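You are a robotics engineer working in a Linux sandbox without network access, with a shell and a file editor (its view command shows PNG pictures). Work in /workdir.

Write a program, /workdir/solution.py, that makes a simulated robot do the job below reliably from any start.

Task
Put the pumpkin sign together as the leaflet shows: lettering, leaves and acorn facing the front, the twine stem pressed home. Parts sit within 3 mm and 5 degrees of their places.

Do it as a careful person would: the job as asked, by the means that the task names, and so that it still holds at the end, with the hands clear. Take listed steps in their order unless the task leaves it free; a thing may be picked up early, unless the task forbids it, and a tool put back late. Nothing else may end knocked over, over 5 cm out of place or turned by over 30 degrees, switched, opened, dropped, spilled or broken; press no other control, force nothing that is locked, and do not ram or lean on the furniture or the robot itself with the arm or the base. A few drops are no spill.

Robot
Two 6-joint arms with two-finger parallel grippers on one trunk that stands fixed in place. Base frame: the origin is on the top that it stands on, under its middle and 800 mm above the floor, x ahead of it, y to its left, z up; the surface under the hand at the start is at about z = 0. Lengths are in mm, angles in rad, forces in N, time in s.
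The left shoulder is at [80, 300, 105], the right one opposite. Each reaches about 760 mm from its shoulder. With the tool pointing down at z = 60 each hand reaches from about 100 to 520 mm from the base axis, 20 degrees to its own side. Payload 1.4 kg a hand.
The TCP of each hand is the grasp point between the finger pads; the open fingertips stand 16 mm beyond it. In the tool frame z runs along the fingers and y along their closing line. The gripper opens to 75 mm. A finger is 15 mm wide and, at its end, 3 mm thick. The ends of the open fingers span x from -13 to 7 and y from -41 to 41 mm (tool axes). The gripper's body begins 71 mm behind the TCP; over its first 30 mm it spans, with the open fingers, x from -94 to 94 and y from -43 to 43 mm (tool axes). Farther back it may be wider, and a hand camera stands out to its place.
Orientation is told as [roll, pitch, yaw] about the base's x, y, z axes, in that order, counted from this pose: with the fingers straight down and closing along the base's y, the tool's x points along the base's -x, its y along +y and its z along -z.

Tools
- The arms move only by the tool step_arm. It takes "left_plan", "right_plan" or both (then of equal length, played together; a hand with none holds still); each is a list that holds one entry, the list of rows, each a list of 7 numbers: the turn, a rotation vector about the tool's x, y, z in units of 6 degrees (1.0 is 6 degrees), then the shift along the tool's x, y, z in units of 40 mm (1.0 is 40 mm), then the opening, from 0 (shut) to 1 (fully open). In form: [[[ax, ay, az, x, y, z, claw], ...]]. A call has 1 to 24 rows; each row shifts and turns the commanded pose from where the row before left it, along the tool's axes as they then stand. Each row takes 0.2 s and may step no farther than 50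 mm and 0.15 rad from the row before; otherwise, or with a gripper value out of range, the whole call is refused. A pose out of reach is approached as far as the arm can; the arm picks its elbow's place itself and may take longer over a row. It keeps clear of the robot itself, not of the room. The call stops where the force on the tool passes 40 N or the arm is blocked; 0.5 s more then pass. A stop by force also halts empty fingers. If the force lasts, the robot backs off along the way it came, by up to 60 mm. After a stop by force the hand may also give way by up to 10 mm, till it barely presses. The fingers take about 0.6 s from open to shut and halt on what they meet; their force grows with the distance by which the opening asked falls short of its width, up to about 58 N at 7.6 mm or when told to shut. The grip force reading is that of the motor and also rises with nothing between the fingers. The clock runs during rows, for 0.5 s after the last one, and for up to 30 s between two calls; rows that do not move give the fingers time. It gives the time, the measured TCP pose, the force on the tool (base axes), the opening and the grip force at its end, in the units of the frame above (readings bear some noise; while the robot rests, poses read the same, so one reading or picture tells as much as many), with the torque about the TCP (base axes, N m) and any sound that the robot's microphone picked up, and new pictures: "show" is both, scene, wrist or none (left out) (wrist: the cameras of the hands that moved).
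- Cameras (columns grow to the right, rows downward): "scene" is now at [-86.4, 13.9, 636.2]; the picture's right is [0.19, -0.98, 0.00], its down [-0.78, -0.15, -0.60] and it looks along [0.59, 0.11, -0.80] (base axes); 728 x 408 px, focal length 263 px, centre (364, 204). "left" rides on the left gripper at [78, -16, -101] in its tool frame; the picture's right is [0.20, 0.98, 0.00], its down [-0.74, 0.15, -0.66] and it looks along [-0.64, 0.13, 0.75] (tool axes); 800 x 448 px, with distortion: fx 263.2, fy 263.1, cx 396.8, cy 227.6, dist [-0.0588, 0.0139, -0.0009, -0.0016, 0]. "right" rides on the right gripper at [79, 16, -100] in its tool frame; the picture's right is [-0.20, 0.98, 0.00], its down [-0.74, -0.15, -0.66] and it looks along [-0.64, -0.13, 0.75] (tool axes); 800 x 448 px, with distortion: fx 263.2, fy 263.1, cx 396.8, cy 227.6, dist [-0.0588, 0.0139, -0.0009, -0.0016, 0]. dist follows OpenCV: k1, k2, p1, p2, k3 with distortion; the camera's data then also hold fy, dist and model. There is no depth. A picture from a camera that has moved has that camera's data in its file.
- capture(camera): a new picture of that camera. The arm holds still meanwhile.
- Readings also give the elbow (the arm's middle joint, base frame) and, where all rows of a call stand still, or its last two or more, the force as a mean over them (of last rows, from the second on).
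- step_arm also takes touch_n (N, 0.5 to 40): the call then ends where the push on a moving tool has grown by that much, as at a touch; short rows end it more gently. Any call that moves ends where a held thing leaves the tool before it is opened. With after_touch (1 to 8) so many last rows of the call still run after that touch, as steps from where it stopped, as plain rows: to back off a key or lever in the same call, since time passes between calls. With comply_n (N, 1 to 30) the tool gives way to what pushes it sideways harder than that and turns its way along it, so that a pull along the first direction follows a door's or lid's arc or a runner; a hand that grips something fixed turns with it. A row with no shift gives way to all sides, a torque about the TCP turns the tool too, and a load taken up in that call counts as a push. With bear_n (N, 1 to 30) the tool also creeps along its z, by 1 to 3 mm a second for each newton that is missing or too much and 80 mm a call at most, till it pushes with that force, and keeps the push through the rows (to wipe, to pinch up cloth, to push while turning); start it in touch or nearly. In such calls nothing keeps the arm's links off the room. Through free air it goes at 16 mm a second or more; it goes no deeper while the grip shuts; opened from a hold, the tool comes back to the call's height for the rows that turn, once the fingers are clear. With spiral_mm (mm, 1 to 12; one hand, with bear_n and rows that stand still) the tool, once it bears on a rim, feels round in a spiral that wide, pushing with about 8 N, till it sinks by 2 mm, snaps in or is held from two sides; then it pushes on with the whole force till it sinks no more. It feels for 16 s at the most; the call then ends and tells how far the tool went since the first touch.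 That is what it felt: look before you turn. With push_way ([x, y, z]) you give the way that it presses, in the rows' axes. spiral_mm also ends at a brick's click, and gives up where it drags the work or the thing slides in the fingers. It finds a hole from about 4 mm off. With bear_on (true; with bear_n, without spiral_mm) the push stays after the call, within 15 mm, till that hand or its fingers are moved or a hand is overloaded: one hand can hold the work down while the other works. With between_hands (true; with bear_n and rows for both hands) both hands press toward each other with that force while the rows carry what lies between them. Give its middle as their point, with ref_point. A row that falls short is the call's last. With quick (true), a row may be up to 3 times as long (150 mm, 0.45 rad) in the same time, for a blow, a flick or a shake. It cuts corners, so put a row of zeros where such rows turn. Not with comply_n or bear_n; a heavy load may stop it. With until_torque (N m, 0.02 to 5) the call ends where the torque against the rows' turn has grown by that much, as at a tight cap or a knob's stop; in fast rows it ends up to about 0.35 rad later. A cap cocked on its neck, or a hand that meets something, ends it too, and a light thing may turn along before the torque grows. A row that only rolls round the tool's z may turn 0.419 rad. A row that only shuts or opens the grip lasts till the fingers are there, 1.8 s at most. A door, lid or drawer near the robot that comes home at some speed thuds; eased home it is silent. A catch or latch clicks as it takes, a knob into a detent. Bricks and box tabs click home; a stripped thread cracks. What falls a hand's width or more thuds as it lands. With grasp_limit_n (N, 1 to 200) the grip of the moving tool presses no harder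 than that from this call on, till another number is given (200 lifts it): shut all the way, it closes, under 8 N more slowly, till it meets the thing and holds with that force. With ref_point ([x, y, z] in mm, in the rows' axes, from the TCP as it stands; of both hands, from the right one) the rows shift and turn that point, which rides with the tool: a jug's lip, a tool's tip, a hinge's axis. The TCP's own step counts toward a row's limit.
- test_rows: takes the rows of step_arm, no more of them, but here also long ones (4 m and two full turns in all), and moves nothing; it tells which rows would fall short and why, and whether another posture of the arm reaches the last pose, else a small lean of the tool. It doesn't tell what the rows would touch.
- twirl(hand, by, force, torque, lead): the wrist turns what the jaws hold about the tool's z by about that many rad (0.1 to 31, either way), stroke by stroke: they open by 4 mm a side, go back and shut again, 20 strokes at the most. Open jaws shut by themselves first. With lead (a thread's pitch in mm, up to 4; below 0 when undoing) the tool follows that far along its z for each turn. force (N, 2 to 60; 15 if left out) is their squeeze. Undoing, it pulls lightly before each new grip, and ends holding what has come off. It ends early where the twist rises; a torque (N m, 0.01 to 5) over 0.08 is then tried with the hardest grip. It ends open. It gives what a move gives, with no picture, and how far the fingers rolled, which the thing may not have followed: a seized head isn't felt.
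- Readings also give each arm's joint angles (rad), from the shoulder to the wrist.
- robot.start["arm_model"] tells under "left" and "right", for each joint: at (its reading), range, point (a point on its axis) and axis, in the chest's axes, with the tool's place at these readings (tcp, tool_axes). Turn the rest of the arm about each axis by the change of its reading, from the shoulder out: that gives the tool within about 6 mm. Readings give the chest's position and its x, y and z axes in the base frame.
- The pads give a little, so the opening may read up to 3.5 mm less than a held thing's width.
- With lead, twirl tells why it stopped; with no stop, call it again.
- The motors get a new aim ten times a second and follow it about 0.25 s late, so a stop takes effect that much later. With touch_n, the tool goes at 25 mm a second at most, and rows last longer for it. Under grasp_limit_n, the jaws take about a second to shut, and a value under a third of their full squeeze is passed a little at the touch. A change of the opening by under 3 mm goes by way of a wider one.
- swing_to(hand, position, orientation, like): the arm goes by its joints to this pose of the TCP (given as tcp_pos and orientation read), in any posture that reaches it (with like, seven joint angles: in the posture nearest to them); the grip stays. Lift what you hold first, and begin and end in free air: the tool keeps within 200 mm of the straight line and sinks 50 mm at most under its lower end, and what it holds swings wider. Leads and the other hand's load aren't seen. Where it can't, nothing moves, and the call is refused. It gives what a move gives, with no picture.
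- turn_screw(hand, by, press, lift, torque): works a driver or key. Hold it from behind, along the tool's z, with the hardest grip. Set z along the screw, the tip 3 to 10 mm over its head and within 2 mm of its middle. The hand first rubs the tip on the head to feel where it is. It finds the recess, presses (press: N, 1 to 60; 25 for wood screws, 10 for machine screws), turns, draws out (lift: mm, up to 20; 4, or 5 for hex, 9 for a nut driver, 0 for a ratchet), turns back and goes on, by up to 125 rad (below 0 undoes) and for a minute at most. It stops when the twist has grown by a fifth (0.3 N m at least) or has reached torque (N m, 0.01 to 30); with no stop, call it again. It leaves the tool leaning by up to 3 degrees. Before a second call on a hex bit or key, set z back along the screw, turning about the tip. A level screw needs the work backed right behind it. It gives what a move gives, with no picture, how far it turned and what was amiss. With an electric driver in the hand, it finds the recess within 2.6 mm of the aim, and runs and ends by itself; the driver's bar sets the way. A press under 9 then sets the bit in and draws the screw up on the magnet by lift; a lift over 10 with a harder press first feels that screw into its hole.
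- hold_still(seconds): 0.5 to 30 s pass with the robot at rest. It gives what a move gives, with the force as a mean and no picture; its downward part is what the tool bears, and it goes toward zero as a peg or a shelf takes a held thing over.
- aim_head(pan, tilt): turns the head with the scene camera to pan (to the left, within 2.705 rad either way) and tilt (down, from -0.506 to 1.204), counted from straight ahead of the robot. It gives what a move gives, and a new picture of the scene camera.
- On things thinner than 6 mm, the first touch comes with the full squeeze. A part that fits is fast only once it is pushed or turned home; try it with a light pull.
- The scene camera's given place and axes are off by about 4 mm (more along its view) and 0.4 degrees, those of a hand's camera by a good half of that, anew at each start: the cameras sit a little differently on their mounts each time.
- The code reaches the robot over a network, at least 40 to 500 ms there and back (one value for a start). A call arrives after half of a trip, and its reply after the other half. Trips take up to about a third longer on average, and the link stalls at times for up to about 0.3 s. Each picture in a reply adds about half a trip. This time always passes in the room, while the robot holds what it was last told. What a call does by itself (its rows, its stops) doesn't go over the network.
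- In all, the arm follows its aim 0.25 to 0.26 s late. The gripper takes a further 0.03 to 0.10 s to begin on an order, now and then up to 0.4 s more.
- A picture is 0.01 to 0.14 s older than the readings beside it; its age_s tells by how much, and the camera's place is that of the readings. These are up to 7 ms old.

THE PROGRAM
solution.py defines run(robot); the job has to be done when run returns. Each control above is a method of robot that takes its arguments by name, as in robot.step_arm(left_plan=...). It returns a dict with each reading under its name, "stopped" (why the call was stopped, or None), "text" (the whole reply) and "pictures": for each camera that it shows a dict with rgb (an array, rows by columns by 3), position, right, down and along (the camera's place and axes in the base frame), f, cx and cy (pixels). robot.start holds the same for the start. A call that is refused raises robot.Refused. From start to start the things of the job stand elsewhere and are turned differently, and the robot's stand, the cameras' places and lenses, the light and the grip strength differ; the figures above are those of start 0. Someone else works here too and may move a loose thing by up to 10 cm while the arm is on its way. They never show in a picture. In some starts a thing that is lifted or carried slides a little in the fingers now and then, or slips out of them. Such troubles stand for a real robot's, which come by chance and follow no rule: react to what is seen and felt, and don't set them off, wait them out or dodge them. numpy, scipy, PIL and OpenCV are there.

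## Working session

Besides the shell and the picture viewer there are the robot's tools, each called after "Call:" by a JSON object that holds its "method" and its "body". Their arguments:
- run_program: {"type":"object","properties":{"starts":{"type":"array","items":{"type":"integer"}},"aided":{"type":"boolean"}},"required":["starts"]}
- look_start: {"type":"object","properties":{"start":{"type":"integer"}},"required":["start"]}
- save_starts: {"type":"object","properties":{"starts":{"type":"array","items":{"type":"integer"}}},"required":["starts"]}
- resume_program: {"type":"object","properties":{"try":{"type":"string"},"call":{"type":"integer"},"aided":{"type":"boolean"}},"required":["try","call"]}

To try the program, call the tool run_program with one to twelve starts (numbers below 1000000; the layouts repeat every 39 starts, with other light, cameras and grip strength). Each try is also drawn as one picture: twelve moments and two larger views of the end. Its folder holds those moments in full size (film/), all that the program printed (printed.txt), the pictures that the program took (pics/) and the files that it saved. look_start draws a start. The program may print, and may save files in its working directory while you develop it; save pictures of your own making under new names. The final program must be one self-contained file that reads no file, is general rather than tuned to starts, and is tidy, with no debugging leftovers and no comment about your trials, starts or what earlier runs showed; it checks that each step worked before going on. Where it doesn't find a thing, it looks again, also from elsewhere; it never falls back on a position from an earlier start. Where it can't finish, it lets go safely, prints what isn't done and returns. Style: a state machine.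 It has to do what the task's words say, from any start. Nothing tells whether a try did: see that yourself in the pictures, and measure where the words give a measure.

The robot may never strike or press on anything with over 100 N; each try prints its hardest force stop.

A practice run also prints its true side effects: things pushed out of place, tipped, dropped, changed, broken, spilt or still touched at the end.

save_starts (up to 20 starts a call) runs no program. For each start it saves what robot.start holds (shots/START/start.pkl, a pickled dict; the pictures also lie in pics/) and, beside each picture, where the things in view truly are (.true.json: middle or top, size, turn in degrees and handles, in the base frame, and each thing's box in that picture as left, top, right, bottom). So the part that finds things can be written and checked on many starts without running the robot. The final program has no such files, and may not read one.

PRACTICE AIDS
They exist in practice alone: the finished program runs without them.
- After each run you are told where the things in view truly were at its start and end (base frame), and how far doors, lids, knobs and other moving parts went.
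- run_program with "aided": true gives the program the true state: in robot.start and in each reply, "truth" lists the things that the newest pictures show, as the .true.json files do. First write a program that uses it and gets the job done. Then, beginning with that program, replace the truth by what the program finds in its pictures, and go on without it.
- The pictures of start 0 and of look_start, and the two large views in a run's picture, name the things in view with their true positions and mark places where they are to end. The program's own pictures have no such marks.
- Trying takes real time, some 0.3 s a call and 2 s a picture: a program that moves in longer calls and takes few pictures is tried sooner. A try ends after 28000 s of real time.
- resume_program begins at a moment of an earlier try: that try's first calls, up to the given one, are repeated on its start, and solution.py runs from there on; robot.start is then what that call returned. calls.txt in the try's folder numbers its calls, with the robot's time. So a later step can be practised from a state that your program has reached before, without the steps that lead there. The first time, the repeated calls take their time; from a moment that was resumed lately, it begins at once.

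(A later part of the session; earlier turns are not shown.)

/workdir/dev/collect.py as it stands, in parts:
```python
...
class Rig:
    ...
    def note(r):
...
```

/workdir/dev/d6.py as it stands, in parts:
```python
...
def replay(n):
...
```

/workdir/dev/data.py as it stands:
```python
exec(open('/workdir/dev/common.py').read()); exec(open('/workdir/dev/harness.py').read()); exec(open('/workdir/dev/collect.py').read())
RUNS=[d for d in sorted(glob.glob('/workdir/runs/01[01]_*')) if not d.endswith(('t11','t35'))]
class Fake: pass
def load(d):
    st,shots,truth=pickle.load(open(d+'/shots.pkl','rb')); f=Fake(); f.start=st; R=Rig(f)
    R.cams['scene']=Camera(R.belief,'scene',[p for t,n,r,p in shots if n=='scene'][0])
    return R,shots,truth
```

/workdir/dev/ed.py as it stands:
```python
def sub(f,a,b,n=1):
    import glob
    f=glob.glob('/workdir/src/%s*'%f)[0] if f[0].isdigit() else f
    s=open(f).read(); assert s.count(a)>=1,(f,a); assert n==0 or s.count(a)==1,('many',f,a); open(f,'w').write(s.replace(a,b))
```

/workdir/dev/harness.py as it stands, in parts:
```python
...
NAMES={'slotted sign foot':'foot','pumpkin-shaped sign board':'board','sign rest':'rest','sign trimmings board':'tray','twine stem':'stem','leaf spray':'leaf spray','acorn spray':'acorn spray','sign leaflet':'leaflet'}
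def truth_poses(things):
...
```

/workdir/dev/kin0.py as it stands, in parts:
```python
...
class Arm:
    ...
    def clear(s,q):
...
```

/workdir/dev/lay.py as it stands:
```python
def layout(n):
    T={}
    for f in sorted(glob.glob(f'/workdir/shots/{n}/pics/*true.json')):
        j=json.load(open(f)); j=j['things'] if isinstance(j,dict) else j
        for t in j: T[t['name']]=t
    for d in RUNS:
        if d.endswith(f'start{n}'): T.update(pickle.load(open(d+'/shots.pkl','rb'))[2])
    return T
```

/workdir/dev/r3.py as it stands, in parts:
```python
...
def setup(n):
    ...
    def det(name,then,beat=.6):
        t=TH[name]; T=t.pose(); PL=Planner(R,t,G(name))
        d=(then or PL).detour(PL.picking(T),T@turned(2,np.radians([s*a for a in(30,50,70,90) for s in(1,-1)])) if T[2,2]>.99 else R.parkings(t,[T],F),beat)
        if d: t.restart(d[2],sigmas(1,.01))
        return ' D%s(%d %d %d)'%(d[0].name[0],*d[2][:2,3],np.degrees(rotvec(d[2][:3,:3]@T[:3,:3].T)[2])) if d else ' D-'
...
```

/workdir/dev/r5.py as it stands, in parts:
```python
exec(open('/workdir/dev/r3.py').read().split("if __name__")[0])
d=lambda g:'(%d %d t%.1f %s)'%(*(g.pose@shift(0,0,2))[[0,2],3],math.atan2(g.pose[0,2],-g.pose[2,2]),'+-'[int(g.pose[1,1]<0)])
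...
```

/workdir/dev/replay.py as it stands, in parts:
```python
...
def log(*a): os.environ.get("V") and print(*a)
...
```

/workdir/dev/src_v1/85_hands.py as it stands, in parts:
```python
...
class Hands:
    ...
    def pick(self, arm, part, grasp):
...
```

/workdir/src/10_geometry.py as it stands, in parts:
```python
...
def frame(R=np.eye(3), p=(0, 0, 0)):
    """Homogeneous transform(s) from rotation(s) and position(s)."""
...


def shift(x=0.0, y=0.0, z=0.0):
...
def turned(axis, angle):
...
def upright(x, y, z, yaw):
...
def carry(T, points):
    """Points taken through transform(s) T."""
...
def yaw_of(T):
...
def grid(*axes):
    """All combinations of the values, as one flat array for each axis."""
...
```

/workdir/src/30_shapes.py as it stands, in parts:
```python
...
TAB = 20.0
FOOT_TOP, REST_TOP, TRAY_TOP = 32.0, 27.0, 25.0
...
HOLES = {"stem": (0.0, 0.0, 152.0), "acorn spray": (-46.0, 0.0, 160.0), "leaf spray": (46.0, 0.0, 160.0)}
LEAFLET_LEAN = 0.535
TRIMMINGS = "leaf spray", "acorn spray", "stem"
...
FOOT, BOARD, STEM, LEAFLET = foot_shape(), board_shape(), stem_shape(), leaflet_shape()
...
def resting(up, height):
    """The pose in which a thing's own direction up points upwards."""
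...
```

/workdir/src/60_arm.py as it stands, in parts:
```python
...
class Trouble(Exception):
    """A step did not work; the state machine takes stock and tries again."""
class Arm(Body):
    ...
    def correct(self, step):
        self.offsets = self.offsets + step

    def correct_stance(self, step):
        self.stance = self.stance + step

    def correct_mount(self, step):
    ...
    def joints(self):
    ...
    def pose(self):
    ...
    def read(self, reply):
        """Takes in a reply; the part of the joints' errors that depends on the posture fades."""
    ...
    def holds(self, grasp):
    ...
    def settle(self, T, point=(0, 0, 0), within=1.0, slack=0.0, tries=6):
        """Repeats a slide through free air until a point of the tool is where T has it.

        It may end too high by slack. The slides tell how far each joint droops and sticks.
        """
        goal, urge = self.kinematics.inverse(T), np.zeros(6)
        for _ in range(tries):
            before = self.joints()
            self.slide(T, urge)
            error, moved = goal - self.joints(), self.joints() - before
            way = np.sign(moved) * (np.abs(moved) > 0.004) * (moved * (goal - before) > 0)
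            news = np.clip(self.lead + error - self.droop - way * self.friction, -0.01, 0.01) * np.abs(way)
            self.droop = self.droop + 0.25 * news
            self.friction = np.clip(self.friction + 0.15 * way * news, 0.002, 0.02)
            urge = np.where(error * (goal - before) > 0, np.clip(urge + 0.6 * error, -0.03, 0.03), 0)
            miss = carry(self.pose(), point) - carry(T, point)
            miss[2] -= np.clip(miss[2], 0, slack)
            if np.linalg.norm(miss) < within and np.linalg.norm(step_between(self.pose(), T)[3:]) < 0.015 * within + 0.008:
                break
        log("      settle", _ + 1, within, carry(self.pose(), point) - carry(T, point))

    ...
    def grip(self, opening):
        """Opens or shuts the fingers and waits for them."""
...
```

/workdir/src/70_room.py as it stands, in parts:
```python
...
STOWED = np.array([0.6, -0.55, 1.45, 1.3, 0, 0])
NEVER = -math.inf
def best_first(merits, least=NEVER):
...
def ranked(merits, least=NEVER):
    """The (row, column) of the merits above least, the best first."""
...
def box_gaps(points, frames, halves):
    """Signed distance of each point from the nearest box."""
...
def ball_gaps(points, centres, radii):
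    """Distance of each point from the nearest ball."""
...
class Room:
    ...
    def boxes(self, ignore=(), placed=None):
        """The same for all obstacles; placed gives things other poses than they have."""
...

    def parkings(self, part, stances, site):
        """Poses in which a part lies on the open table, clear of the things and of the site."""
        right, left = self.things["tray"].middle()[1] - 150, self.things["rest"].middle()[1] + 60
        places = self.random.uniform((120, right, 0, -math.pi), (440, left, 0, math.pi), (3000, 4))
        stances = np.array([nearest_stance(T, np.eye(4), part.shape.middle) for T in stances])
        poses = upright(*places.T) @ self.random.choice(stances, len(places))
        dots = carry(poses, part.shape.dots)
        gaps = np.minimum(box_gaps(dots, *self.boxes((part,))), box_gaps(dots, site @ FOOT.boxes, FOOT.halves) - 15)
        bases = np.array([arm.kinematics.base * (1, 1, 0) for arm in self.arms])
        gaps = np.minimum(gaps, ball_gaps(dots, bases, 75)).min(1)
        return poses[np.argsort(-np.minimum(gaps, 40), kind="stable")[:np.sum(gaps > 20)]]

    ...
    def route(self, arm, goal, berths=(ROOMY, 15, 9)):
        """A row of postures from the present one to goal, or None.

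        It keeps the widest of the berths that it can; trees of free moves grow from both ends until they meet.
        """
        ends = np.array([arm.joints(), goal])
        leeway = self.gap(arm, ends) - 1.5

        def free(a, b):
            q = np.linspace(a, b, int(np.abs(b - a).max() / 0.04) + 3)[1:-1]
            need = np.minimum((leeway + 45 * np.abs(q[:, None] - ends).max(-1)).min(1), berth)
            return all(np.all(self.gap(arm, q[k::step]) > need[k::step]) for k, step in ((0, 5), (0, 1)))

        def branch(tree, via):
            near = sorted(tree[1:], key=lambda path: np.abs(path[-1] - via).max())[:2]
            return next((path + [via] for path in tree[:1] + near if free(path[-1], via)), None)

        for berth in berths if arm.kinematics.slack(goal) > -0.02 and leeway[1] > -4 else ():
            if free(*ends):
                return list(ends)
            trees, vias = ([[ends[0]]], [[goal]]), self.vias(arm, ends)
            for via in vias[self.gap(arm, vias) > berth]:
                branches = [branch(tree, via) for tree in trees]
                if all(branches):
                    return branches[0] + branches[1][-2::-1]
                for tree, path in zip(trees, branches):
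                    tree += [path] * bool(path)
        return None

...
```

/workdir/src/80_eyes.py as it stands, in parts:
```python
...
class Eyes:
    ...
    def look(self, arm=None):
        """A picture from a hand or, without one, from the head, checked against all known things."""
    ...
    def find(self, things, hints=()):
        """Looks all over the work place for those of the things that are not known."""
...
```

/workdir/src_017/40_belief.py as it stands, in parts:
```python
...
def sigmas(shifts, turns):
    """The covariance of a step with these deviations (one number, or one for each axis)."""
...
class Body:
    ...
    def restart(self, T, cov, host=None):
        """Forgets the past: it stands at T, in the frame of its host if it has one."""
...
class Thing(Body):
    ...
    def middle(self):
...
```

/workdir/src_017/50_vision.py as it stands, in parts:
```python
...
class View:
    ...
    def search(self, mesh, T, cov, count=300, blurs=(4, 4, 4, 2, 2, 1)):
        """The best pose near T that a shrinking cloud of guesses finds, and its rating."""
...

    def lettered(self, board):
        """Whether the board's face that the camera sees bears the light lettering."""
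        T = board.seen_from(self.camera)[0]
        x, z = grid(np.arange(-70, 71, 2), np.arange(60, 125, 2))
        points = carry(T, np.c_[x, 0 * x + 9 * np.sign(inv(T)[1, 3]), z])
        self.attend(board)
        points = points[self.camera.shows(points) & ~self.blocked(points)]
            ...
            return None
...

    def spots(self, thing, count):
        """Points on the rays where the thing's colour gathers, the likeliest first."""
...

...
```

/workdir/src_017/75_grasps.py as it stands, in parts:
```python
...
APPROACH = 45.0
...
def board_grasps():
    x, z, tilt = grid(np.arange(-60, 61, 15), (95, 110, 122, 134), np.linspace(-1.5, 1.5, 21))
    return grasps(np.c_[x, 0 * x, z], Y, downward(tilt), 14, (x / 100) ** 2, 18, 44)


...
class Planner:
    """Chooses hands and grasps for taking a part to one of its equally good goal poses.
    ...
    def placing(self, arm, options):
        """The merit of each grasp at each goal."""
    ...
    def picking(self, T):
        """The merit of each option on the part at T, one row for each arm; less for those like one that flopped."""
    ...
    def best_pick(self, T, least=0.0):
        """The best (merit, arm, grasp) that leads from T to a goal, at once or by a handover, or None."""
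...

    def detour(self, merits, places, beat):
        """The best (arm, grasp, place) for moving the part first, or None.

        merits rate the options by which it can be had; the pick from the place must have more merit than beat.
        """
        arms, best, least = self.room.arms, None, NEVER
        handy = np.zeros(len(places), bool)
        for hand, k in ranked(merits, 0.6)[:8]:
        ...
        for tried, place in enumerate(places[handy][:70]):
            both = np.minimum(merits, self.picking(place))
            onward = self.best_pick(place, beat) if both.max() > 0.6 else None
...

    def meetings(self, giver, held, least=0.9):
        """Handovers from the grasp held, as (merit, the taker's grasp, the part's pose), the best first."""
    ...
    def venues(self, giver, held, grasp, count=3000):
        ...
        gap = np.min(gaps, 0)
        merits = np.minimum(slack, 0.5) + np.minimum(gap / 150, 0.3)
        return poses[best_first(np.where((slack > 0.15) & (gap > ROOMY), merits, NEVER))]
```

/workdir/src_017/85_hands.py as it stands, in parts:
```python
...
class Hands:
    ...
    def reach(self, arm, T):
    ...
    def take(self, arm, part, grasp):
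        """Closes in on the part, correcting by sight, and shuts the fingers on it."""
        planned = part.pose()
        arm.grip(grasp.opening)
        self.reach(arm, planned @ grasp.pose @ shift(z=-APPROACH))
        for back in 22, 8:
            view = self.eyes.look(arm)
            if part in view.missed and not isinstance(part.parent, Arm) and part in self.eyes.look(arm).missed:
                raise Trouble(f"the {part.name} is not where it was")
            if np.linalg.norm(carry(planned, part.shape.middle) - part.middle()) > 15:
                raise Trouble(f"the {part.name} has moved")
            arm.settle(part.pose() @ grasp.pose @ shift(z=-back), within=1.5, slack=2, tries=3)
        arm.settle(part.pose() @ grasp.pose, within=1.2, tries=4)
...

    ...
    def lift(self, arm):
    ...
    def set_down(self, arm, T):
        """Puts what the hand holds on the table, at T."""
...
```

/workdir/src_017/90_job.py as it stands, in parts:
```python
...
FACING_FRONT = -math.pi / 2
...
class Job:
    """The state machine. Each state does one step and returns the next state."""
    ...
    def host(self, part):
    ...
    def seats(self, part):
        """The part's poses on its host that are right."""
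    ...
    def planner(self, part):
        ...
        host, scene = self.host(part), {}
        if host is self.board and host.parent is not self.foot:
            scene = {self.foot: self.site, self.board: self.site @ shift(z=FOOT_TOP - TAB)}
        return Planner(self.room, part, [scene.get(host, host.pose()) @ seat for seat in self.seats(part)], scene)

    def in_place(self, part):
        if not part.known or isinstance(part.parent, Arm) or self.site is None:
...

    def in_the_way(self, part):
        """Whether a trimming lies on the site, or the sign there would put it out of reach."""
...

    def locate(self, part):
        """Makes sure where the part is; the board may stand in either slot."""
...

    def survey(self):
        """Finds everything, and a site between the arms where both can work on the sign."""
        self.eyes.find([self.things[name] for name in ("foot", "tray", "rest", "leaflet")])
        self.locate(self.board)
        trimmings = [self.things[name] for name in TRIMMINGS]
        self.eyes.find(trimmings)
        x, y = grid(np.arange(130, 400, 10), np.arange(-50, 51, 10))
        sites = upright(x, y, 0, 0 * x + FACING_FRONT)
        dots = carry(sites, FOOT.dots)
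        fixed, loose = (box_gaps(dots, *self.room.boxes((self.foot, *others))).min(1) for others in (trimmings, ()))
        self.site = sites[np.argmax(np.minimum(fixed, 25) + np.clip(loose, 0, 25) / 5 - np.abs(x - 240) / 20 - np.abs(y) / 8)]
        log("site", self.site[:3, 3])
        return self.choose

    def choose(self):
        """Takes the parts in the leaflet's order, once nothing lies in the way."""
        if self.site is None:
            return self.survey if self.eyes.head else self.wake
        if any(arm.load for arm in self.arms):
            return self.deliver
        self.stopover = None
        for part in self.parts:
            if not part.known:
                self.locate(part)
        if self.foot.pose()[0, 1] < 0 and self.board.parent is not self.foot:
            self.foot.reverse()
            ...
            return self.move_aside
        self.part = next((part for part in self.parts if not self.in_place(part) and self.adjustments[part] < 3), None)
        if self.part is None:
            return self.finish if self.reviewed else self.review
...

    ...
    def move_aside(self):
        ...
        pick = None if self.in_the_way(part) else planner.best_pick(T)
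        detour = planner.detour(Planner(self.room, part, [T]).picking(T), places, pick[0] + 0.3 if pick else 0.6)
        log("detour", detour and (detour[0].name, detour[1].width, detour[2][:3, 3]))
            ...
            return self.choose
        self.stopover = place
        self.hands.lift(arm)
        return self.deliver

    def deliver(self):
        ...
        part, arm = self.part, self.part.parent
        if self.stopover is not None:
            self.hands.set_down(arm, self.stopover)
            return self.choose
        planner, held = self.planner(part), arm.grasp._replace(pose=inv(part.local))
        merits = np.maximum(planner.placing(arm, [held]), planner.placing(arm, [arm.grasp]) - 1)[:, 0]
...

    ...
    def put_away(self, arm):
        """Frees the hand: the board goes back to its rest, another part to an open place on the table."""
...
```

```bash
cd /workdir && python - <<'E'
exec(open('dev/ed.py').read())
sub('70','''                    return branches[0] + branches[1][-2::-1]
''','''                    return shortened(branches[0] + branches[1][-2::-1])
''')
sub('70','''        for berth in berths if''','''        def shortened(path):
            for k in range(len(path) - 2, 0, -1):
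                if free(path[k - 1], path[k + 1]):
                    del path[k]
            return path

        for berth in berths if''')
# detour: present scene for pick and set-down
sub('75','''    def detour(self, merits, places, beat):
        """The best (arm, grasp, place) for moving the part first, or None.

        merits rate the options by which it can be had; the pick from the place must have more merit than beat.
        """
        arms, best, least = self.room.arms, None, NEVER
''','''    def detour(self, places, beat):
        """The best (arm, grasp, place) for moving the part first, as things stand now, or None.

        The pick from the place must have more merit than beat.
        """
        arms, best, least, T = self.room.arms, None, NEVER, self.part.pose()
        mover = Planner(self.room, self.part, [T])
        merits = mover.picking(T)
''')
sub('75','both = np.minimum(merits, self.picking(place))','both = np.minimum(merits, mover.picking(place))')
sub('90','planner.detour(Planner(self.room, part, [T]).picking(T), places, pick[0] + 0.3 if pick else 0.6)','planner.detour(places, pick[0] + 0.3 if pick else 0.6)')
sub('dev/r3.py','detour(PL.picking(T),','detour(')
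sub('75','merits = np.minimum(slack, 0.5) + np.minimum(gap / 150, 0.3)','merits = np.minimum(slack, 0.5) + np.minimum(gap / 150, 0.3) - poses[:, 2, 3] / 2000')
sub('75','14, (x / 100) ** 2, 18, 44)','14, (x / 100) ** 2, 18, 54)')
sub('70','self.random.uniform((120, right, 0, -math.pi), (440, left, 0, math.pi), (3000, 4))','self.random.uniform((135, right, 0, -math.pi), (440, left, 0, math.pi), (3000, 4))')
sub('70','self.things["rest"].middle()[1] + 60','min(self.things["rest"].middle()[1] + 60, 420)')
# deliver
sub('90','''        if self.stopover is not None:
            self.hands.set_down(arm, self.stopover)
            return self.choose
''','''        stopover, self.stopover = self.stopover, None
        if stopover is not None or part is not self.due():
            self.put_away(arm) if stopover is None else self.hands.set_down(arm, stopover)
            return self.choose
''')
sub('90','''        self.stopover = None
        for part in self.parts:''','''        for part in self.parts:''')
sub('90','''        self.part = next((part for part in self.parts if not self.in_place(part) and self.adjustments[part] < 3), None)
''','''        self.part = self.due()
''')
sub('90','''    def in_the_way(self, part):''','''    def due(self):
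        """The first part in the leaflet's order that still needs work, or None."""
        return next((part for part in self.parts if not self.in_place(part) and self.adjustments[part] < 3), None)

    def in_the_way(self, part):''')
sub('90','''        self.stopover = place
        self.hands.lift(arm)
''','''        self.hands.lift(arm)
        self.stopover = place
''')
# take
sub('85','''        planned = part.pose()
        arm.grip(grasp.opening)
        self.reach(arm, planned @ grasp.pose @ shift(z=-APPROACH))
        for back in 22, 8:
            view = self.eyes.look(arm)
            if part in view.missed and not isinstance(part.parent, Arm) and part in self.eyes.look(arm).missed:
                raise Trouble(f"the {part.name} is not where it was")
            if np.linalg.norm(carry(planned, part.shape.middle) - part.middle()) > 15:
                raise Trouble(f"the {part.name} has moved")
''','''        planned, offered = part.pose(), isinstance(part.parent, Arm)
        arm.grip(grasp.opening)
        self.reach(arm, planned @ grasp.pose @ shift(z=-APPROACH))
        for back in (APPROACH - 5, 22, 8)[not offered:]:
            if part in self.eyes.look(arm).missed and not offered and part in self.eyes.look(arm).missed:
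                raise Trouble(f"the {part.name} is not where it was")
            if np.linalg.norm(carry(planned, part.shape.middle) - part.middle()) > (40 if offered else 15):
                raise Trouble(f"the {part.name} has moved")
''')
sub('60','''            miss = carry(self.pose(), point) - carry(T, point)
''','''            miss = carry(self.pose(), point) - carry(T, point)
            if attempt and np.linalg.norm(miss) > 10:
                raise Trouble(f"something is in the way of the {self.name} hand")
''')
sub('60','''        for _ in range(tries):
            before = self.joints()''','''        for attempt in range(tries):
            before = self.joints()''')
sub('60','log("      settle", _ + 1,','log("      settle", attempt + 1,')
s=open('src/50_vision.py').read(); a=s.index('    def lettered('); b=s.index('    def spots('); open('src/50_vision.py','w').write(s[:a]+s[b:])
E
grep -h "settle" runs/017*/log.txt | python -c "
import sys,re,numpy as np
v=[(np.linalg.norm(np.array(re.search(r'\[(.*)\]',l)[1].split(),float)),l) for l in sys.stdin]
v.sort(reverse=True); print(len(v)); print(''.join(l for _,l in v[:25]))"; (python dev/r3.py 19 20 21 22 27 > /tmp/a.txt &) ; python dev/r3.py 36 37 38 0 1 2; sleep 5; cat /tmp/a.txt
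```

```text
335
 285 530       settle 4 1.2 [-10.88   0.35 -11.28]
 270 616       settle 3 1.5 [-2.99  3.34 11.93]
 281 526       settle 3 1.5 [ 1.86  2.61 10.67]
 352 622       settle 3 1.5 [-0.25  4.27 -8.1 ]
 334 607       settle 3 2.5 [-3.79 -2.13 -3.84]
 374 806       settle 3 1.5 [-0.98  2.02 -5.19]
 308 552       settle 3 1.5 [ 0.31 -0.84  5.31]
 173 486       settle 3 2 [-2.16 -3.96  0.13]
 200 481       settle 1 2.5 [ 1.28 -0.96  3.68]
 220 448       settle 3 1.5 [-1.56  0.19 -3.41]
 369 643       settle 2 3 [-2.56  0.53  2.56]
 277 482       settle 3 1.5 [-2.75 -1.42 -1.34]
 100 223       settle 3 2 [ 1.24 -1.34  2.77]
 386 682       settle 1 1.5 [0.12 1.1  3.03]
 327 600       settle 4 1.2 [2.54 0.79 1.67]
 400 850       settle 1 1.5 [0.44 0.36 3.07]
 362 632       settle 2 2.5 [-0.04 -0.9   2.74]
 320 593       settle 3 1.5 [ 1.91 -0.07 -2.1 ]
 504 782       settle 1 3 [ 0.27  0.02 -2.79]
 537 938       settle 1 1.5 [-0.92  0.24  2.59]
 304 525       settle 3 1.5 [-0.49  1.15  2.45]
 288 570       settle 1 3 [2.53 0.61 0.88]
 291 499       settle 1 3 [ 1.32 -0.73 -2.22]
 174 342       settle 4 1.2 [-0.39  0.26 -2.57]
 343 755       settle 3 1.5 [ 2.57 -0.01  0.44]

36 130,0 g30 | early ac Dr(408 -93 -48) | fo l3.0 | bo l1.5> | st l3.0 | ac l2.8 | le r2.9 4s
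37 190,0 g33 | early ac Dl(397 305 107) | fo l3.0 | bo l1.3> | st l2.4 | ac l2.9 | le r2.9 4s
38 180,0 g26 | early ac Dl(365 183 52) | fo l3.0 | bo l1.4 | st l3.0 | ac l2.7 | le r2.9 2s
0 180,0 g26 | fo r3.0 | bo l3.0 | st r2.9 | ac (1.5) D- r1.5> | le r2.0 9s
1 180,0 g31 | fo l3.0 | bo r2.9 | st r3.0 | ac r1.6> | le (0.0) Dr(252 -358 -69) r2.9 1s
2 210,0 g30 | early ac Dl(192 159 -19) | fo r3.0 | bo r2.7 | st r1.7> | ac l1.7> | le r2.0 5s
19 130,0 g26 | early ac Dl(343 227 41) | fo l2.7 | bo r0.7> | st r2.9 | ac l2.9 | le r2.9 4s
20 130,0 g27 | early ac Dr(348 263 21) | fo l3.0 | bo l0.7 | st l3.0 | ac l2.6 | le r2.9 3s
21 180,0 g29 | early ac Dl(419 315 99) | fo l3.0 | bo l1.2> | st l2.6 | ac l2.9 | le r2.9 3s
22 160,0 g29 | early ac Dl(385 110 39) | early st Dl(421 287 -96) | fo l3.0 | bo l0.5> | st l2.7 | ac r2.1 | le r2.9 7s
27 170,0 g32 | early ac Dr(424 -150 -69) | fo l3.0 | bo l0.8 | st l3.0 | ac l2.3 | le r2.9 4s
```

```bash
cd /workdir && cat > dev/r7.py <<'E'
exec(open('/workdir/dev/r3.py').read().split("if __name__")[0])
def desc(g):
    p=carry(g.pose,np.array([1.,0,2])); return '(x%d z%d tilt%d %s)'%(p[0],p[2],np.degrees(math.atan2(g.pose[0,2],-g.pose[2,2])),'+' if g.pose[1,1]>0 else '-')
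for n in map(int,sys.argv[1:]):
    P=setup(n); S=[]
    for x,y in itertools.product(range(130,400,10),range(-50,51,10)):
        F=upright(x,y,0,-math.pi/2); d=carry(F,FOOT.dots); g=box_gaps(d,*R.boxes((TH['foot'],TH['acorn spray'],TH['stem']))).min(); S.append((min(g,25)-abs(x-240)/20-abs(y)/8,g,x,y,F))
    _,g,x,y,F=max(S,key=lambda s:s[0]); B=F@shift(z=12); TH['foot'].restart(F,sigmas(1,.01)); TH['acorn spray'].known=False
    t=TH['board']; PL=Planner(R,t,[B]); T=t.pose(); M=PL.picking(T); cost=np.array([g.cost for g in PL.holds])
    print(n,'site',x,y,'rest',T[:2,3].round(),round(math.degrees(yaw_of(T))))
    for h,a in enumerate(R.arms):
        D=M[h]+PL.placeable[a]-3; k=D.argmax(); print('  ',a.name,'pick %.1f place %.1f'%(M[h].max(),(PL.placeable[a]-cost).max()),'n',(M[h]>1.5).sum(),(PL.placeable[a]>1.5).sum(),'direct %.1f = %.1f %.1f'%(D[k],M[h,k],PL.placeable[a][k]),desc(PL.holds[k]))
    best=[]
    for h,k in ranked(M,1)[:120]:
        m=next(PL.meetings(R.arms[h],PL.options[k]),None)
        if m: best.append((M[h,k]+m[0]-3.7,h,M[h,k],m[0],desc(PL.options[k]),desc(m[1]),m[2][:3,3].round(),m[2][:3,2].round(1)))
    for b in sorted(best,key=lambda b:-b[0])[:2]: print('     hand %.1f arm%d %.1f %.1f'%b[:4],*b[4:])
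E
(python dev/r7.py 19 20 21 22 > /tmp/a.txt &) ; python dev/r7.py 27 36 37 38; sleep 6; cat /tmp/a.txt
```

```text
27 site 170 0 rest [302. 438.] -78
   left pick 2.6 place 3.0 n 141 144 direct 0.8 = 1.6 2.2 (x0 z110 tilt8 +)
   right pick 0.6 place 3.0 n 0 143 direct -inf = -inf -inf (x-60 z95 tilt-85 +)
     hand 0.8 arm0 2.4 2.1 (x-60 z122 tilt-17 -) (x60 z134 tilt-85 -) [427.  -4. 135.] [-0.5  0.6  0.6]
     hand 0.7 arm0 2.3 2.1 (x-45 z122 tilt-8 -) (x60 z134 tilt-85 -) [413. -29. 138.] [-0.5  0.6  0.6]
36 site 130 0 rest [308. 477.] -97
   left pick 3.0 place 3.0 n 203 122 direct -inf = -inf -inf (x-60 z95 tilt-85 +)
   right pick -inf place 3.0 n 0 121 direct -inf = -inf -inf (x-60 z95 tilt-85 +)
     hand 1.5 arm0 2.3 2.9 (x60 z95 tilt-77 +) (x-30 z134 tilt-17 -) [473. -29. 423.] [-0.4 -0.9  0.1]
     hand 1.4 arm0 2.5 2.6 (x60 z134 tilt-60 +) (x-60 z122 tilt-17 -) [533. -29. 362.] [-0.9 -0.5 -0.2]
37 site 190 0 rest [307. 446.] -101
   left pick 3.0 place 3.0 n 203 144 direct -inf = -inf -inf (x-60 z95 tilt-85 +)
   right pick 1.4 place 3.0 n 0 144 direct 1.2 = 1.3 2.9 (x60 z122 tilt-77 -)
     hand 1.3 arm0 2.6 2.4 (x-60 z134 tilt-17 -) (x60 z134 tilt-77 -) [ 447. -207.  229.] [-0.5  0.7  0.6]
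     hand 1.3 arm0 2.6 2.3 (x-60 z122 tilt-17 -) (x60 z122 tilt-77 -) [387. -18. 165.] [-0.5  0.6  0.7]
38 site 180 0 rest [308. 460.] -64
   left pick 2.3 place 3.0 n 83 144 direct 1.4 = 2.0 2.3 (x45 z122 tilt8 +)
   right pick -inf place 3.0 n 0 144 direct -inf = -inf -inf (x-60 z95 tilt-85 +)
     hand 0.9 arm0 2.1 2.6 (x-45 z122 tilt0 +) (x60 z122 tilt-77 -) [ 333. -110.  117.] [-0.2  0.6  0.8]
     hand 0.9 arm0 2.0 2.6 (x-60 z122 tilt-8 -) (x60 z122 tilt-77 -) [393.  -2. 149.] [-0.4  0.7  0.6]
19 site 130 0 rest [286. 437.] -92
   left pick 3.0 place 3.0 n 191 122 direct -inf = -inf -inf (x-60 z95 tilt-85 +)
   right pick 1.4 place 3.0 n 0 121 direct -0.7 = 0.9 1.4 (x45 z134 tilt-85 -)
     hand -0.3 arm0 2.2 1.2 (x-60 z122 tilt-8 -) (x45 z134 tilt-85 -) [ 384. -250.  264.] [-0.3  0.9  0.3]
     hand -0.3 arm0 2.1 1.3 (x45 z134 tilt-42 +) (x-60 z110 tilt-17 -) [545. 105. 408.] [-0.9 -0.4 -0.2]
20 site 130 0 rest [300. 482.] -75
   left pick 2.7 place 3.0 n 163 122 direct 0.7 = 1.5 2.1 (x30 z110 tilt8 +)
   right pick -inf place 3.0 n 0 121 direct -inf = -inf -inf (x-60 z95 tilt-85 +)
     hand -0.5 arm0 2.1 1.2 (x-60 z122 tilt-8 -) (x45 z134 tilt-85 -) [398. -82. 130.] [-0.3  0.7  0.7]
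     hand -0.5 arm0 2.1 1.2 (x-60 z134 tilt-8 +) (x45 z134 tilt-85 -) [ 446. -154.  113.] [-0.3  0.6  0.7]
21 site 180 0 rest [307. 465.] -86
   left pick 3.0 place 3.0 n 201 144 direct 0.1 = 1.3 1.8 (x60 z110 tilt8 +)
   right pick -inf place 3.0 n 0 144 direct -inf = -inf -inf (x-60 z95 tilt-85 +)
     hand 1.2 arm0 2.6 2.3 (x-60 z122 tilt-17 -) (x60 z122 tilt-77 -) [ 395. -131.  184.] [-0.4  0.7  0.6]
     hand 1.0 arm0 2.4 2.4 (x-60 z134 tilt-17 -) (x60 z122 tilt-77 -) [ 332. -204.   97.] [-0.1  0.8  0.5]
22 site 160 0 rest [312. 459.] -83
   left pick 2.9 place 3.0 n 183 135 direct 0.5 = 1.4 2.0 (x45 z110 tilt8 +)
   right pick -inf place 3.0 n 0 135 direct -inf = -inf -inf (x-60 z95 tilt-85 +)
     hand 0.5 arm0 2.5 1.7 (x-60 z122 tilt-17 -) (x60 z134 tilt-85 -) [407.  -9. 120.] [-0.4  0.8  0.5]
     hand 0.4 arm0 2.1 2.0 (x-60 z122 tilt-8 -) (x45 z134 tilt-77 -) [355.  46.  86.] [-0.4  0.6  0.7]
```

```bash
cd /workdir && cat dev/r6.py; cat > dev/r8.py <<'E'
exec(open('/workdir/dev/r3.py').read().split("if __name__")[0])
for n in map(int,sys.argv[1:]):
    P=setup(n); TH['acorn spray'].known=False; t=TH['board']; T=t.pose(); M=Planner(R,t,[T]).picking(T); print(n,{k:v[:2,3].round() for k,v in P.items()})
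    for yaw in(-90,-105,-75):
      print('yaw',yaw)
      for x in range(150,360,40):
        row='%d'%x
        for y in range(300,-41,-40):
            F=upright(x,y,0,math.radians(yaw)); B=F@shift(z=12); g=box_gaps(carry(F,FOOT.dots),*R.boxes((TH['foot'],TH['acorn spray'],TH['stem']))).min()
            g=min(g,ball_gaps(carry(F,FOOT.dots),np.array([[60,300,0.]]),75).min())
            if g<10: row+='|%12s'%''; continue
            sc={TH['foot']:F}; PL=Planner(R,t,[B],sc); d=max((M[h]+PL.placeable[a]-3).max() for h,a in enumerate(R.arms)); o=[d]
            sc={TH['foot']:F,TH['board']:B,TH['stem']:B@shift(*HOLES['stem'])}
            for k in('acorn spray','leaf spray'):
                PL=Planner(R,TH[k],[B@shift(*HOLES[k])],sc); o.append(max((PL.placeable[a]-[g.cost for g in PL.holds]).max() for a in R.arms))
            row+='|'+''.join('%4.1f'%v if v>0 else '   -' for v in o)
        print(row)
E
python dev/r8.py 21 19
```

```text
exec(open('/workdir/dev/r3.py').read().split("if __name__")[0])
def direct(PL,M): return (M[:,:len(PL.holds)]+[PL.placeable[a] for a in job.arms]-3).max()
ch=lambda v:'.' if v<.6 else '%d'%min(9,int(v*3.2))
for n in map(int,sys.argv[1:]):
    P=setup(n); TH['acorn spray'].known=False; TH['stem'].known=False; t0=time.time()
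    M={k:Planner(R,TH[k],[TH[k].pose()]).picking(TH[k].pose()) for k in('foot','board','leaf spray')}
    print(n,'  x=130..390; foot board | leaf direct, placeable acorn l,r leaf l,r')
    for y in range(280,-101,-40):
        row='%4d '%y
        for x in range(130,400,40):
            F=upright(x,y,0,-math.pi/2); B=F@shift(z=12); g=box_gaps(carry(F,FOOT.dots),*R.boxes((TH['foot'],))).min(); sc={TH['foot']:F,TH['board']:B}
            if g<8: row+=' '*11; continue
            pl=lambda k:Planner(R,TH[k],[B@shift(*HOLES[k])],sc); A,L=pl('acorn spray'),pl('leaf spray'); c=np.array([g.cost for g in A.holds])
            row+=ch(direct(Planner(R,TH['foot'],[F,F@turned(2,math.pi)]),M['foot']))+ch(direct(Planner(R,TH['board'],[B],{TH['foot']:F}),M['board']))+'|'+ch(direct(L,M['leaf spray']))+' '+''.join(ch((p.placeable[a]-c).max()) for p in(A,L) for a in job.arms)+'  '
        if row[5:].strip(): print(row)
    print('%.0fs'%(time.time()-t0))
21 {'foot': array([267., 204.]), 'board': array([307., 465.]), 'acorn spray': array([211.,   3.]), 'leaf spray': array([294.,  12.]), 'stem': array([424., 140.]), 'leaflet': array([482., 179.]), 'rest': array([307., 465.]), 'tray': array([352.,  -6.])}
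yaw -90
150|            |            |            |            | 0.5 2.4 3.0| 0.6 2.6 3.0| 0.5 2.6 3.0| 0.4 2.9 2.9|   - 2.9 2.9
190|   -   - 2.5| 0.1   - 2.7| 0.3 1.8 2.9| 0.5 2.0 2.9| 0.5 2.3 3.0| 0.5 2.5 3.0| 0.5 2.6 3.0| 0.2 2.9 2.9|   - 2.9 2.9
230|            |            | 0.5 1.7 2.9|            |            |            |            |            |            
270|            |            | 0.5   - 2.8|            |            |            |            |            |            
310|            |            | 0.5   - 2.7|            |            |            |            |            |            
350|            | 0.8   - 2.4| 0.5   - 2.5| 0.4   - 2.7|            |            |            |            |            
yaw -105
150|            |            |            |            | 0.5 2.4 3.0| 0.5 2.6 3.0| 0.5 2.6 3.0| 0.4 2.6 3.0| 0.0 2.9 2.9
190|            |   -   - 2.8| 0.3 1.8 2.9| 0.4 1.9 3.0| 0.5 2.3 3.0| 0.5 2.6 3.0| 0.5 2.6 3.0| 0.2 2.6 3.0|   - 2.9 2.9
230|            | 0.7   - 2.7| 0.4 1.7 2.9| 0.5 1.9 2.9| 0.5 2.2 3.0|            |            |            |            
270|            |            | 0.7 1.5 2.8|            |            |            |            |            |            
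310|            |            | 1.8   - 2.7|            |            |            |            |            |            
350|            |            | 1.8   - 2.6| 0.7 1.2 2.8|            |            |            |            |            
yaw -75
150|            |            |            |            | 0.6 2.4 2.9| 0.6 2.5 2.9| 0.5 2.9 2.9| 0.3 2.9 2.9|   - 3.0 2.6
190| 0.0   - 2.4|            |            | 0.5 2.0 2.9| 0.6 2.3 2.9| 0.6 2.5 2.9|            |            |            
230|            | 0.4   - 2.6| 0.5   - 2.8| 0.5 1.9 2.9|            |            |            |            |            
270|            |            | 0.5   - 2.7|            |            |            |            |            |            
310|            |            | 0.5   - 2.6|            |            |            |            |            |            
350|            |            | 0.5   - 2.4|            |            |            |            |            |            
19 {'foot': array([212., 188.]), 'board': array([286., 437.]), 'acorn spray': array([138., -30.]), 'leaf spray': array([230., -45.]), 'stem': array([340.,   0.]), 'leaflet': array([408., 138.]), 'rest': array([286., 437.]), 'tray': array([290., -55.])}
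yaw -90
150|            |            |            |            | 1.4 2.4 3.0|            |            |            |            
190|            |            | 1.4 1.8 2.9| 1.4 2.0 2.9| 1.4 2.3 3.0|            |            |            |            
230|            |            | 0.4 1.7 2.9| 0.5 1.9 2.9| 0.5 2.3 2.9|            |            |            |            
270|            |            | 0.5   - 2.8| 0.5 1.8 2.9| 0.5 2.0 2.9|            |            |            |            
310|            |            | 1.2   - 2.7| 1.3 1.8 2.9| 1.4 1.9 2.9|            |            |            |            
350|            |            | 0.6   - 2.5| 0.5   - 2.7| 1.4 1.8 2.9|            |            |            |            
yaw -105
150|            |            |            |            | 1.4 2.4 3.0| 1.4 2.6 3.0| 1.4 2.6 3.0|            |            
190|            |            | 1.4 1.8 2.9| 1.4 1.9 3.0| 1.4 2.3 3.0|            |            |            |            
230|            |            | 1.4 1.7 2.9| 1.4 1.9 2.9| 1.4 2.2 3.0|            |            |            |            
270|            |            | 1.2 1.5 2.8| 0.7 1.8 2.9| 0.5 2.2 3.0|            |            |            |            
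310|            |            | 1.9   - 2.7| 0.8 1.7 2.9| 0.6 1.9 2.9|            |            |            |            
350|            |            |            |            |            |            |            |            |            
yaw -75
150|            |            |            |            | 1.0 2.4 2.9|            |            |            |            
190|            |            |            | 0.4 2.0 2.9| 0.5 2.3 2.9|            |            |            |            
230|            |            | 1.3   - 2.8| 0.9 1.9 2.9| 0.6 2.1 2.9|            |            |            |            
270|            |            | 0.6   - 2.7| 0.9 1.9 2.9| 1.4 2.0 2.9|            |            |            |            
310|            |            | 0.5   - 2.6| 0.4   - 2.7| 1.3 2.0 2.9|            |            |            |            
350|            |            |            |            |            |            |            |            |            
```

```bash
cd /workdir && python - <<'E'
exec(open('dev/ed.py').read())
sub('70','''        gaps = np.minimum(box_gaps(dots, *self.boxes((part,))), box_gaps(dots, site @ FOOT.boxes, FOOT.halves) - 15)
        bases = np.array([arm.kinematics.base * (1, 1, 0) for arm in self.arms])
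        gaps = np.minimum(gaps, ball_gaps(dots, bases, 75)).min(1)
''','''        gaps = np.minimum(self.elbow_room(dots, (part,)), box_gaps(dots, site @ FOOT.boxes, FOOT.halves).min(1) - 15)
''')
sub('70','''    def parkings(self''','''    def elbow_room(self, dots, ignore):
        """How far each set of points on the table is from the things and from the arms' bases."""
        bases = np.array([arm.kinematics.base * (1, 1, 0) for arm in self.arms])
        return np.minimum(box_gaps(dots, *self.boxes(ignore)), ball_gaps(dots, bases, 75)).min(-1)

    def parkings(self''')
s=open('src/90_job.py').read()
a=s.index('    def survey(self'); b=s.index('    def choose(self')
s=s[:a]+'''    def survey(self):
        self.eyes.find([self.things[name] for name in ("foot", "tray", "rest", "leaflet")])
        self.locate(self.board)
        self.eyes.find([self.things[name] for name in TRIMMINGS])
        return self.lay_out

    def lay_out(self):
        """Picks a roomy site between the arms to which they can bring every part."""
        x, y = grid(np.arange(130, 400, 10), np.arange(-50, 151, 10))
        sites = upright(x, y, 0, 0 * x + FACING_FRONT)
        fixed, loose = (self.room.elbow_room(carry(sites, FOOT.dots), ignore) for ignore in (self.parts, [self.foot]))
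        merits = np.minimum(fixed, 25) / 12 + np.clip(loose, 0, 25) / 80 - np.abs(x - 240) / 320 - np.abs(y) / 130
        tried = {}
        for k in best_first(merits):
            if len(tried) > 11 or merits[k] < max(tried.values(), default=NEVER):
                break
            if all(math.hypot(x[k] - x[j], y[k] - y[j]) > 35 for j in tried):
                self.site = sites[k]
                tried[k] = merits[k] - sum(max(2 - self.ease(part), 0) for part in self.parts)
                log("   site", x[k], y[k], merits[k], tried[k])
        self.site = sites[max(tried, key=tried.get)]
        log("site", self.site[:3, 3])
        return self.choose

'''+s[b:]
open('src/90_job.py','w').write(s)
sub('90','''    def in_place(self, part):''','''    def ease(self, part):
        """The merit of bringing the part to the site; for a trimming, of its last step alone."""
        planner = self.planner(part)
        if part.name in TRIMMINGS:
            return max(0, *(merits.max() for merits in planner.placeable.values()))
        return (planner.best_pick(part.pose()) or [-1])[0]

    def in_place(self, part):''')
sub('90','''        if host is self.board and host.parent is not self.foot:
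            scene = {self.foot: self.site, self.board: self.site @ shift(z=FOOT_TOP - TAB)}
''','''        if not self.in_place(self.foot):
            scene[self.foot] = self.site
        if host is self.board and host.parent is not self.foot:
            scene[self.board] = self.site @ shift(z=FOOT_TOP - TAB)
''')
sub('60','''        self.offsets = self.offsets + step

''','''        self.offsets = self.offsets + step
        self.kinematics.low = self.nominal.low + np.maximum(self.offsets, 0)
        self.kinematics.high = self.nominal.high + np.minimum(self.offsets, 0)

''')
E
cat > dev/r3.py <<'E'
exec(open('/workdir/dev/replay.py').read()); exec(open('/workdir/dev/harness.py').read()); exec(open('/workdir/dev/data.py').read()); exec(open('/workdir/dev/lay.py').read())
job=Job(type("F",(),dict(start=pickle.load(open('/workdir/shots/0/start.pkl','rb'))))); R=job.room; TH=R.things
for a in job.arms: a.angles=STOWED*(a.side,1,1,1,1,1)
ST={73:resting((-0.64, 0.71, 0.3), 9),66:resting((0.34, 0.85, 0.41), 11),99:resting((0, -1, -0.16), 9.7)}; ST[63]=ST[66]; ST[37]=ST[73]
def setup(n):
    T=layout(n); P=truth_poses(T.values())
    if 'rest' not in P: P['rest']=upright(*P['board'][:2,3],0,yaw_of(P['board']))
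    if 'tray' not in P: P['tray']=P['leaf spray']@shift(10,60,0); P['tray'][2,3]=0
    P.setdefault('leaflet',upright(P['tray'][0,3]+235-96,(P['rest'][1,3]+P['tray'][1,3])/2+15,3,-1.57)@turned(0,-LEAFLET_LEAN))
    P['board']=P['rest']@shift(z=7); P['leaf spray']=P['tray']@shift(-10,-60,25)
    for k,S in(('acorn spray',None),('twine stem',shift(z=11.6)@turned(0,1.635))):
        t=T[k]
        if t['tilt']<10: continue
        S=ST[t['tilt']] if S is None else S; S=turned(2,math.radians(t['yaw'])-yaw_of(S))@S; sh=TH[NAMES[k]].shape
        P[NAMES[k]]=frame(p=(np.array(t['centre'])-carry(S,sh.middle))*(1,1,0))@S
    for k,t in TH.items(): t.restart(P[k],sigmas(1,.01)); t.known=True
    return P
def dry(n):
    setup(n); t0=time.time(); job.site=None; job.detours.clear(); job.lay_out(); row='%d %d,%d'%(n,*job.site[:2,3]); job.locate=lambda p:None; S=sigmas(1,.01); note=[]
    job.grab=lambda arm,g:note.append(arm.name[0]); job.hands.lift=lambda a:None; job.eyes.look=lambda a:None
    job.hands.twist=lambda arm,T:(job.part.restart(T,S),note.append('tw'))
    state=job.choose
    for _ in range(60):
        name=state.__name__
        if name=='review': break
        if name=='deliver':
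            p=job.part
            if job.stopover is not None: p.restart(job.stopover,S); row+=' | D%s %s(%d %d)'%(p.name[:2],note[-1],*job.stopover[:2,3]); job.stopover=None
            else:
                PL=job.planner(p); m,arm,g=PL.best_pick(p.pose()); row+=' | %s %s%.1f%s'%(p.name[:2],arm.name[0],m,'' if PL.placing(arm,[g]).max()>1 else '>')
                p.restart(job.site,S) if p is job.foot else p.restart(job.seats(p)[0],S,job.host(p))
            state=job.choose; continue
        try: state=state()
        except Trouble as e: row+=' NONE '+str(e); break
        if note[-1:]==['tw']: row+=' | twist'; note.clear()
    print(row,'%.0fs'%(time.time()-t0),flush=True)
if __name__=='__main__':
    for n in map(int,sys.argv[1:]): dry(n)
E
(python dev/r3.py $(seq 0 19) > /tmp/a.txt 2>&1 &) ; python dev/r3.py $(seq 20 38); sleep 6; cat /tmp/a.txt
```

```text
20 130,0 | fo l3.0 | bo l0.7 | st l3.0 | Dac r(324 319) | ac l2.7 | le r2.9 12s
21 190,90 | Dac l(352 -165) | fo l3.0 | bo l1.5> | st l2.5 | ac l1.5> | le r3.0 26s
22 160,40 | Dac l(388 197) | fo l3.0 | bo l1.1> | Dst l(324 258) | st l2.4 | ac l1.7> | le r3.0 23s
23 130,-50 | fo r3.0 | bo r3.0 | st r2.8 | ac l1.9 | twist | le r2.2 2s
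24 370,-30 | fo r3.0 | bo r3.0 | st r1.9> | ac l2.3 | twist | le r2.5 3s
25 190,0 | fo r3.0 | bo r3.0 NONE there is no way to pick up the stem 3s
26 240,0 | Dst r(197 215) | fo l3.0 | bo r2.3 | st l2.8 | Dac r(426 -392) | ac r2.5 | le r2.4 8s
27 130,0 | Dac r(391 -142) | fo l3.0 | bo l0.9 | st l3.0 | ac l2.5 | le r2.9 20s
28 130,-50 | fo r3.0 | bo r3.0 | st r3.0 | Dac r(370 -90) | ac l2.5 | twist | le r2.5 5s
29 130,10 | fo l3.0 | bo l2.2 | st r2.2 | Dac r(337 120) | ac r1.8> | le r2.7 7s
30 140,0 | Dac r(389 -233) | fo l3.0 | bo l2.2 | st l1.7> | ac r1.5> | le r2.9 11s
31 210,0 | Dac r(241 -319) | fo r3.0 | bo l2.3 | st r2.9 | ac l1.7 | le r2.9 8s
32 220,0 | fo l3.0 | bo l2.7 | Dst r(413 -394) | st r2.7 | Dac r(422 -366) | ac r1.4> | twist | le r2.6 9s
33 160,0 | fo l3.0 | bo l3.0 | st r2.9 | Dac r(348 -148) | ac l2.6 | twist | le r2.4 5s
34 170,0 | fo r3.0 | bo r2.8 | st r2.7 | Dac r(366 -107) | ac l2.6 | twist | le r2.6 5s
35 170,0 | fo l3.0 | bo l2.2 | st r2.9 | Dac r(217 305) | ac l2.7 | le r2.9 4s
36 130,0 | fo l3.0 | bo l1.5> | st l3.0 | Dac r(255 303) | ac l2.8 | le r2.9 9s
37 190,70 | Dac l(400 284) | fo l3.0 | bo l1.5> | st l1.9 | ac l1.6> | le r3.0 27s
38 180,20 | Dac l(363 275) | fo l3.0 | bo l1.5 | st l2.9 | ac l2.8 | le r2.9 5s
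0 180,0 | fo r3.0 | bo l3.0 | st r2.9 | ac r1.5> | le r2.0 9s
1 180,0 | fo l3.0 | bo r2.9 | st r3.0 | ac r1.6> | twist | le r2.8 2s
2 210,0 | Dac l(199 160) | fo r3.0 | bo r2.7 | st r1.7> | ac l1.3> | le r2.0 8s
3 140,0 | fo r3.0 | bo r2.8 | st r2.6 | ac r1.3> | le r2.4 11s
4 240,0 | Dac r(194 -260) | fo l2.9 | bo r2.3 | st r2.9 | ac r1.5> | le r1.7 9s
5 170,0 | Dac r(173 -466) | fo r3.0 | bo r2.7 | st r2.6 | ac r1.8> | le r2.2 4s
6 140,0 | fo r3.0 | bo r3.0 NONE there is no way to pick up the stem 26s
7 210,0 | fo r3.0 | bo r3.0 | st r3.0 | Dac r(120 -480) | ac r1.5> | twist | le r2.9 6s
8 230,0 | twist | fo l3.0 | bo r2.6 | st l1.7 | Dac r(430 6) | ac l2.2 | le r2.6 4s
9 130,0 | fo r3.0 | bo r3.0 | st r2.7 | Dac r(334 -131) | ac l2.6 | twist | le r2.7 5s
10 150,0 | fo l3.0 | bo l1.5 | st r2.9 | ac l2.5 | le r2.9 3s
11 170,0 | fo l3.0 | bo r2.6 | st r2.9 | Dac r(367 -4) | ac r2.0> | twist | le r2.6 6s
12 230,10 | fo l3.0 | bo r2.5 | st r2.9 | ac r1.8> | le r2.9 2s
13 170,0 | fo l3.0 | bo l3.0 | st r2.6 | ac r1.2> | twist | le r2.1 12s
14 190,0 | Dac r(136 -450) | fo r3.0 | bo l3.0 | st r2.9 | ac r1.9> | le r2.0 5s
15 220,20 | Dac r(413 -74) | fo l3.0 | bo r2.4 NONE there is no way to pick up the stem 12s
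16 190,0 | fo r3.0 | bo l3.0 | st r3.0 | Dac r(354 -205) | ac r1.5> | twist | le r2.5 7s
17 190,0 | fo r3.0 | bo l3.0 | st r3.0 | Dac r(359 -232) | ac l2.4 | twist | le r2.9 6s
18 240,0 | fo l3.0 | bo r2.3 | st r2.9 | ac r1.4> | le r2.9 11s
19 130,100 | Dac l(348 215) | fo l2.7 | bo r1.4 | st r2.9 | ac l1.3> | le r3.0 18s
```

```bash
cd /workdir && for s in 45 54 64; do grep -n "stem" runs/017_start$s/log.txt | grep -v "look\|misfit" | cut -c1-150 | head -12; grep -A1 "STATE fetch stem" runs/017_start$s/log.txt | head -3; grep "pick\|detour" runs/017_start$s/log.txt | cut -c1-100; done
```

```text
39:  64 239 inspect stem [ 403.27 -237.04   10.88]
41:  67 244    discover stem 0.9 0.26 0.58 [ 405.54 -237.04    9.41] [ 0.    1.   -0.08]
132: 203 419 STATE fetch stem
135: 210 441 STATE move_aside stem
156: 249 501 STATE fetch stem
164: 264 522 take right stem width 21.1 21 miss [ 0.58  0.21  0.32 -0.   -0.    0.  ]
168: 270 526 STATE deliver stem
178: 290 555 take left stem width 18.7 20 miss [-0.13  0.25 -0.11 -0.   -0.    0.  ]
181: 297 560 STATE deliver stem
183: 297 560 STATE insert stem
210: 328 602 STATE press stem
223: 340 611 STATE release stem
 203 419 STATE fetch stem
 210 441    look 54 right tray:0.99/0.42/3.9 foot:0.76/0.07/6.2 rest:0.73/0.24/5.4 board:0.81/0.17/5.7 acorn:0.85/0.43/3.6 stem:0.94/0.29/6.9 leafl:1.00/0.56/2.2 
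--
  77 270 pick (np.float64(3.0), 'right', 29.5)
 113 322 pick (np.float64(3.0), 'right', 18)
 210 441 pick None
 213 447 detour None
 216 455 detour ('right', 15, array([ 341.55, -209.51,    9.16]))
 253 507 pick (np.float64(1.2741625894896107), 'right', 21)
 351 630 pick (np.float64(2.110994466145833), 'right', 5)
 424 726 pick None
 427 730 detour ('right', 5, array([ 239.71, -379.25,   25.67]))
 454 768 pick (np.float64(2.8353818786127007), 'right', 5)
27:  41 119 inspect stem [ 335.88 -182.58   10.06]
29:  44 126    discover stem 0.58 0.08 0.67 [ 504.96 -180.86   12.2 ] [ 0.    0.99 -0.1 ]
31:  47 130 inspect stem [ 327.79 -695.42    8.91]
34:  54 145    discover stem 0.51 0.01 1.0 [ 567.17 -613.12   11.35] [0. 1. 0.]
36:  58 154 inspect stem [ 512.91 -180.13   10.58]
38:  61 159    discover stem 0.73 0.37 0.99 [ 513.6  -179.97    9.75] [ 0.01  1.   -0.04]
136: 225 396 STATE fetch stem
139: 231 414 STATE move_aside stem
147: 247 437 take right stem width 4.3 6 miss [ 0.16  0.43 -0.   -0.   -0.    0.  ]
150: 253 442 STATE deliver stem
153: 254 446 STATE recover stem
154: 256 448 STATE choose stem
 225 396 STATE fetch stem
 231 414    look 54 right tray:1.00/0.76/1.5 stem:0.75/0.41/1.4 leafl:1.00/0.82/1.1 
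--
  68 174 detour ('left', 6, array([417.82,  99.9 ,   8.59]))
 112 243 pick (np.float64(3.0), 'left', 29.5)
 156 310 pick (np.float64(2.400700712136059), 'right', 18)
 231 414 pick (np.float64(0.9097977393014098), 'right', 6)
 234 418 detour ('right', 6, array([364.13, -77.08,  10.27]))
 265 464 pick (np.float64(1.3924195264957142), 'right', 21)
 388 631 pick (np.float64(2.859), 'left', 5)
 482 749 pick (np.float64(2.533946105519683), 'right', 5)
30:  38 120 inspect stem [ 463.39 -330.35    8.83]
32:  41 136    discover stem 0.79 0.31 1.0 [ 457.34 -345.02    5.4 ] [ 0.03  0.99 -0.13]
125: 174 352 STATE fetch stem
128: 181 372 STATE move_aside stem
136: 198 396 take right stem width 20.7 21 miss [-0.49  0.35  0.91 -0.   -0.    0.  ]
139: 202 400 STATE deliver stem
144: 215 417 STATE choose stem
146: 215 417 STATE fetch stem
154: 233 446 take right stem width 18.3 20 miss [ 0.45 -0.79  0.16  0.    0.    0.  ]
158: 239 451 STATE deliver stem
160: 239 451 STATE insert stem
189: 273 494 STATE press stem
 174 352 STATE fetch stem
 181 372    look 44 right tray:0.98/0.87/2.0 acorn:0.82/0.17/3.8 stem:0.72/0.36/1.1 leafl:1.00/0.62/1.7 
--
  57 195 pick (np.float64(3.0), 'right', 29.5)
  95 257 pick (np.float64(3.0), 'right', 18)
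 181 372 pick (np.float64(1.4523003338751563), 'right', 21)
 184 376 detour ('right', 21, array([ 219.21, -530.9 ,    9.72]))
 220 428 pick (np.float64(2.36104795064782), 'right', 20)
 298 532 pick None
 301 535 detour ('right', 5, array([ 390.53, -188.17,    3.07]))
 335 588 pick (np.float64(1.4809399343577798), 'left', 5)
 420 708 pick None
 423 712 detour ('right', 5, array([ 235.03, -363.91,   24.28]))
 450 750 pick (np.float64(2.7405814425212567), 'right', 5)
```

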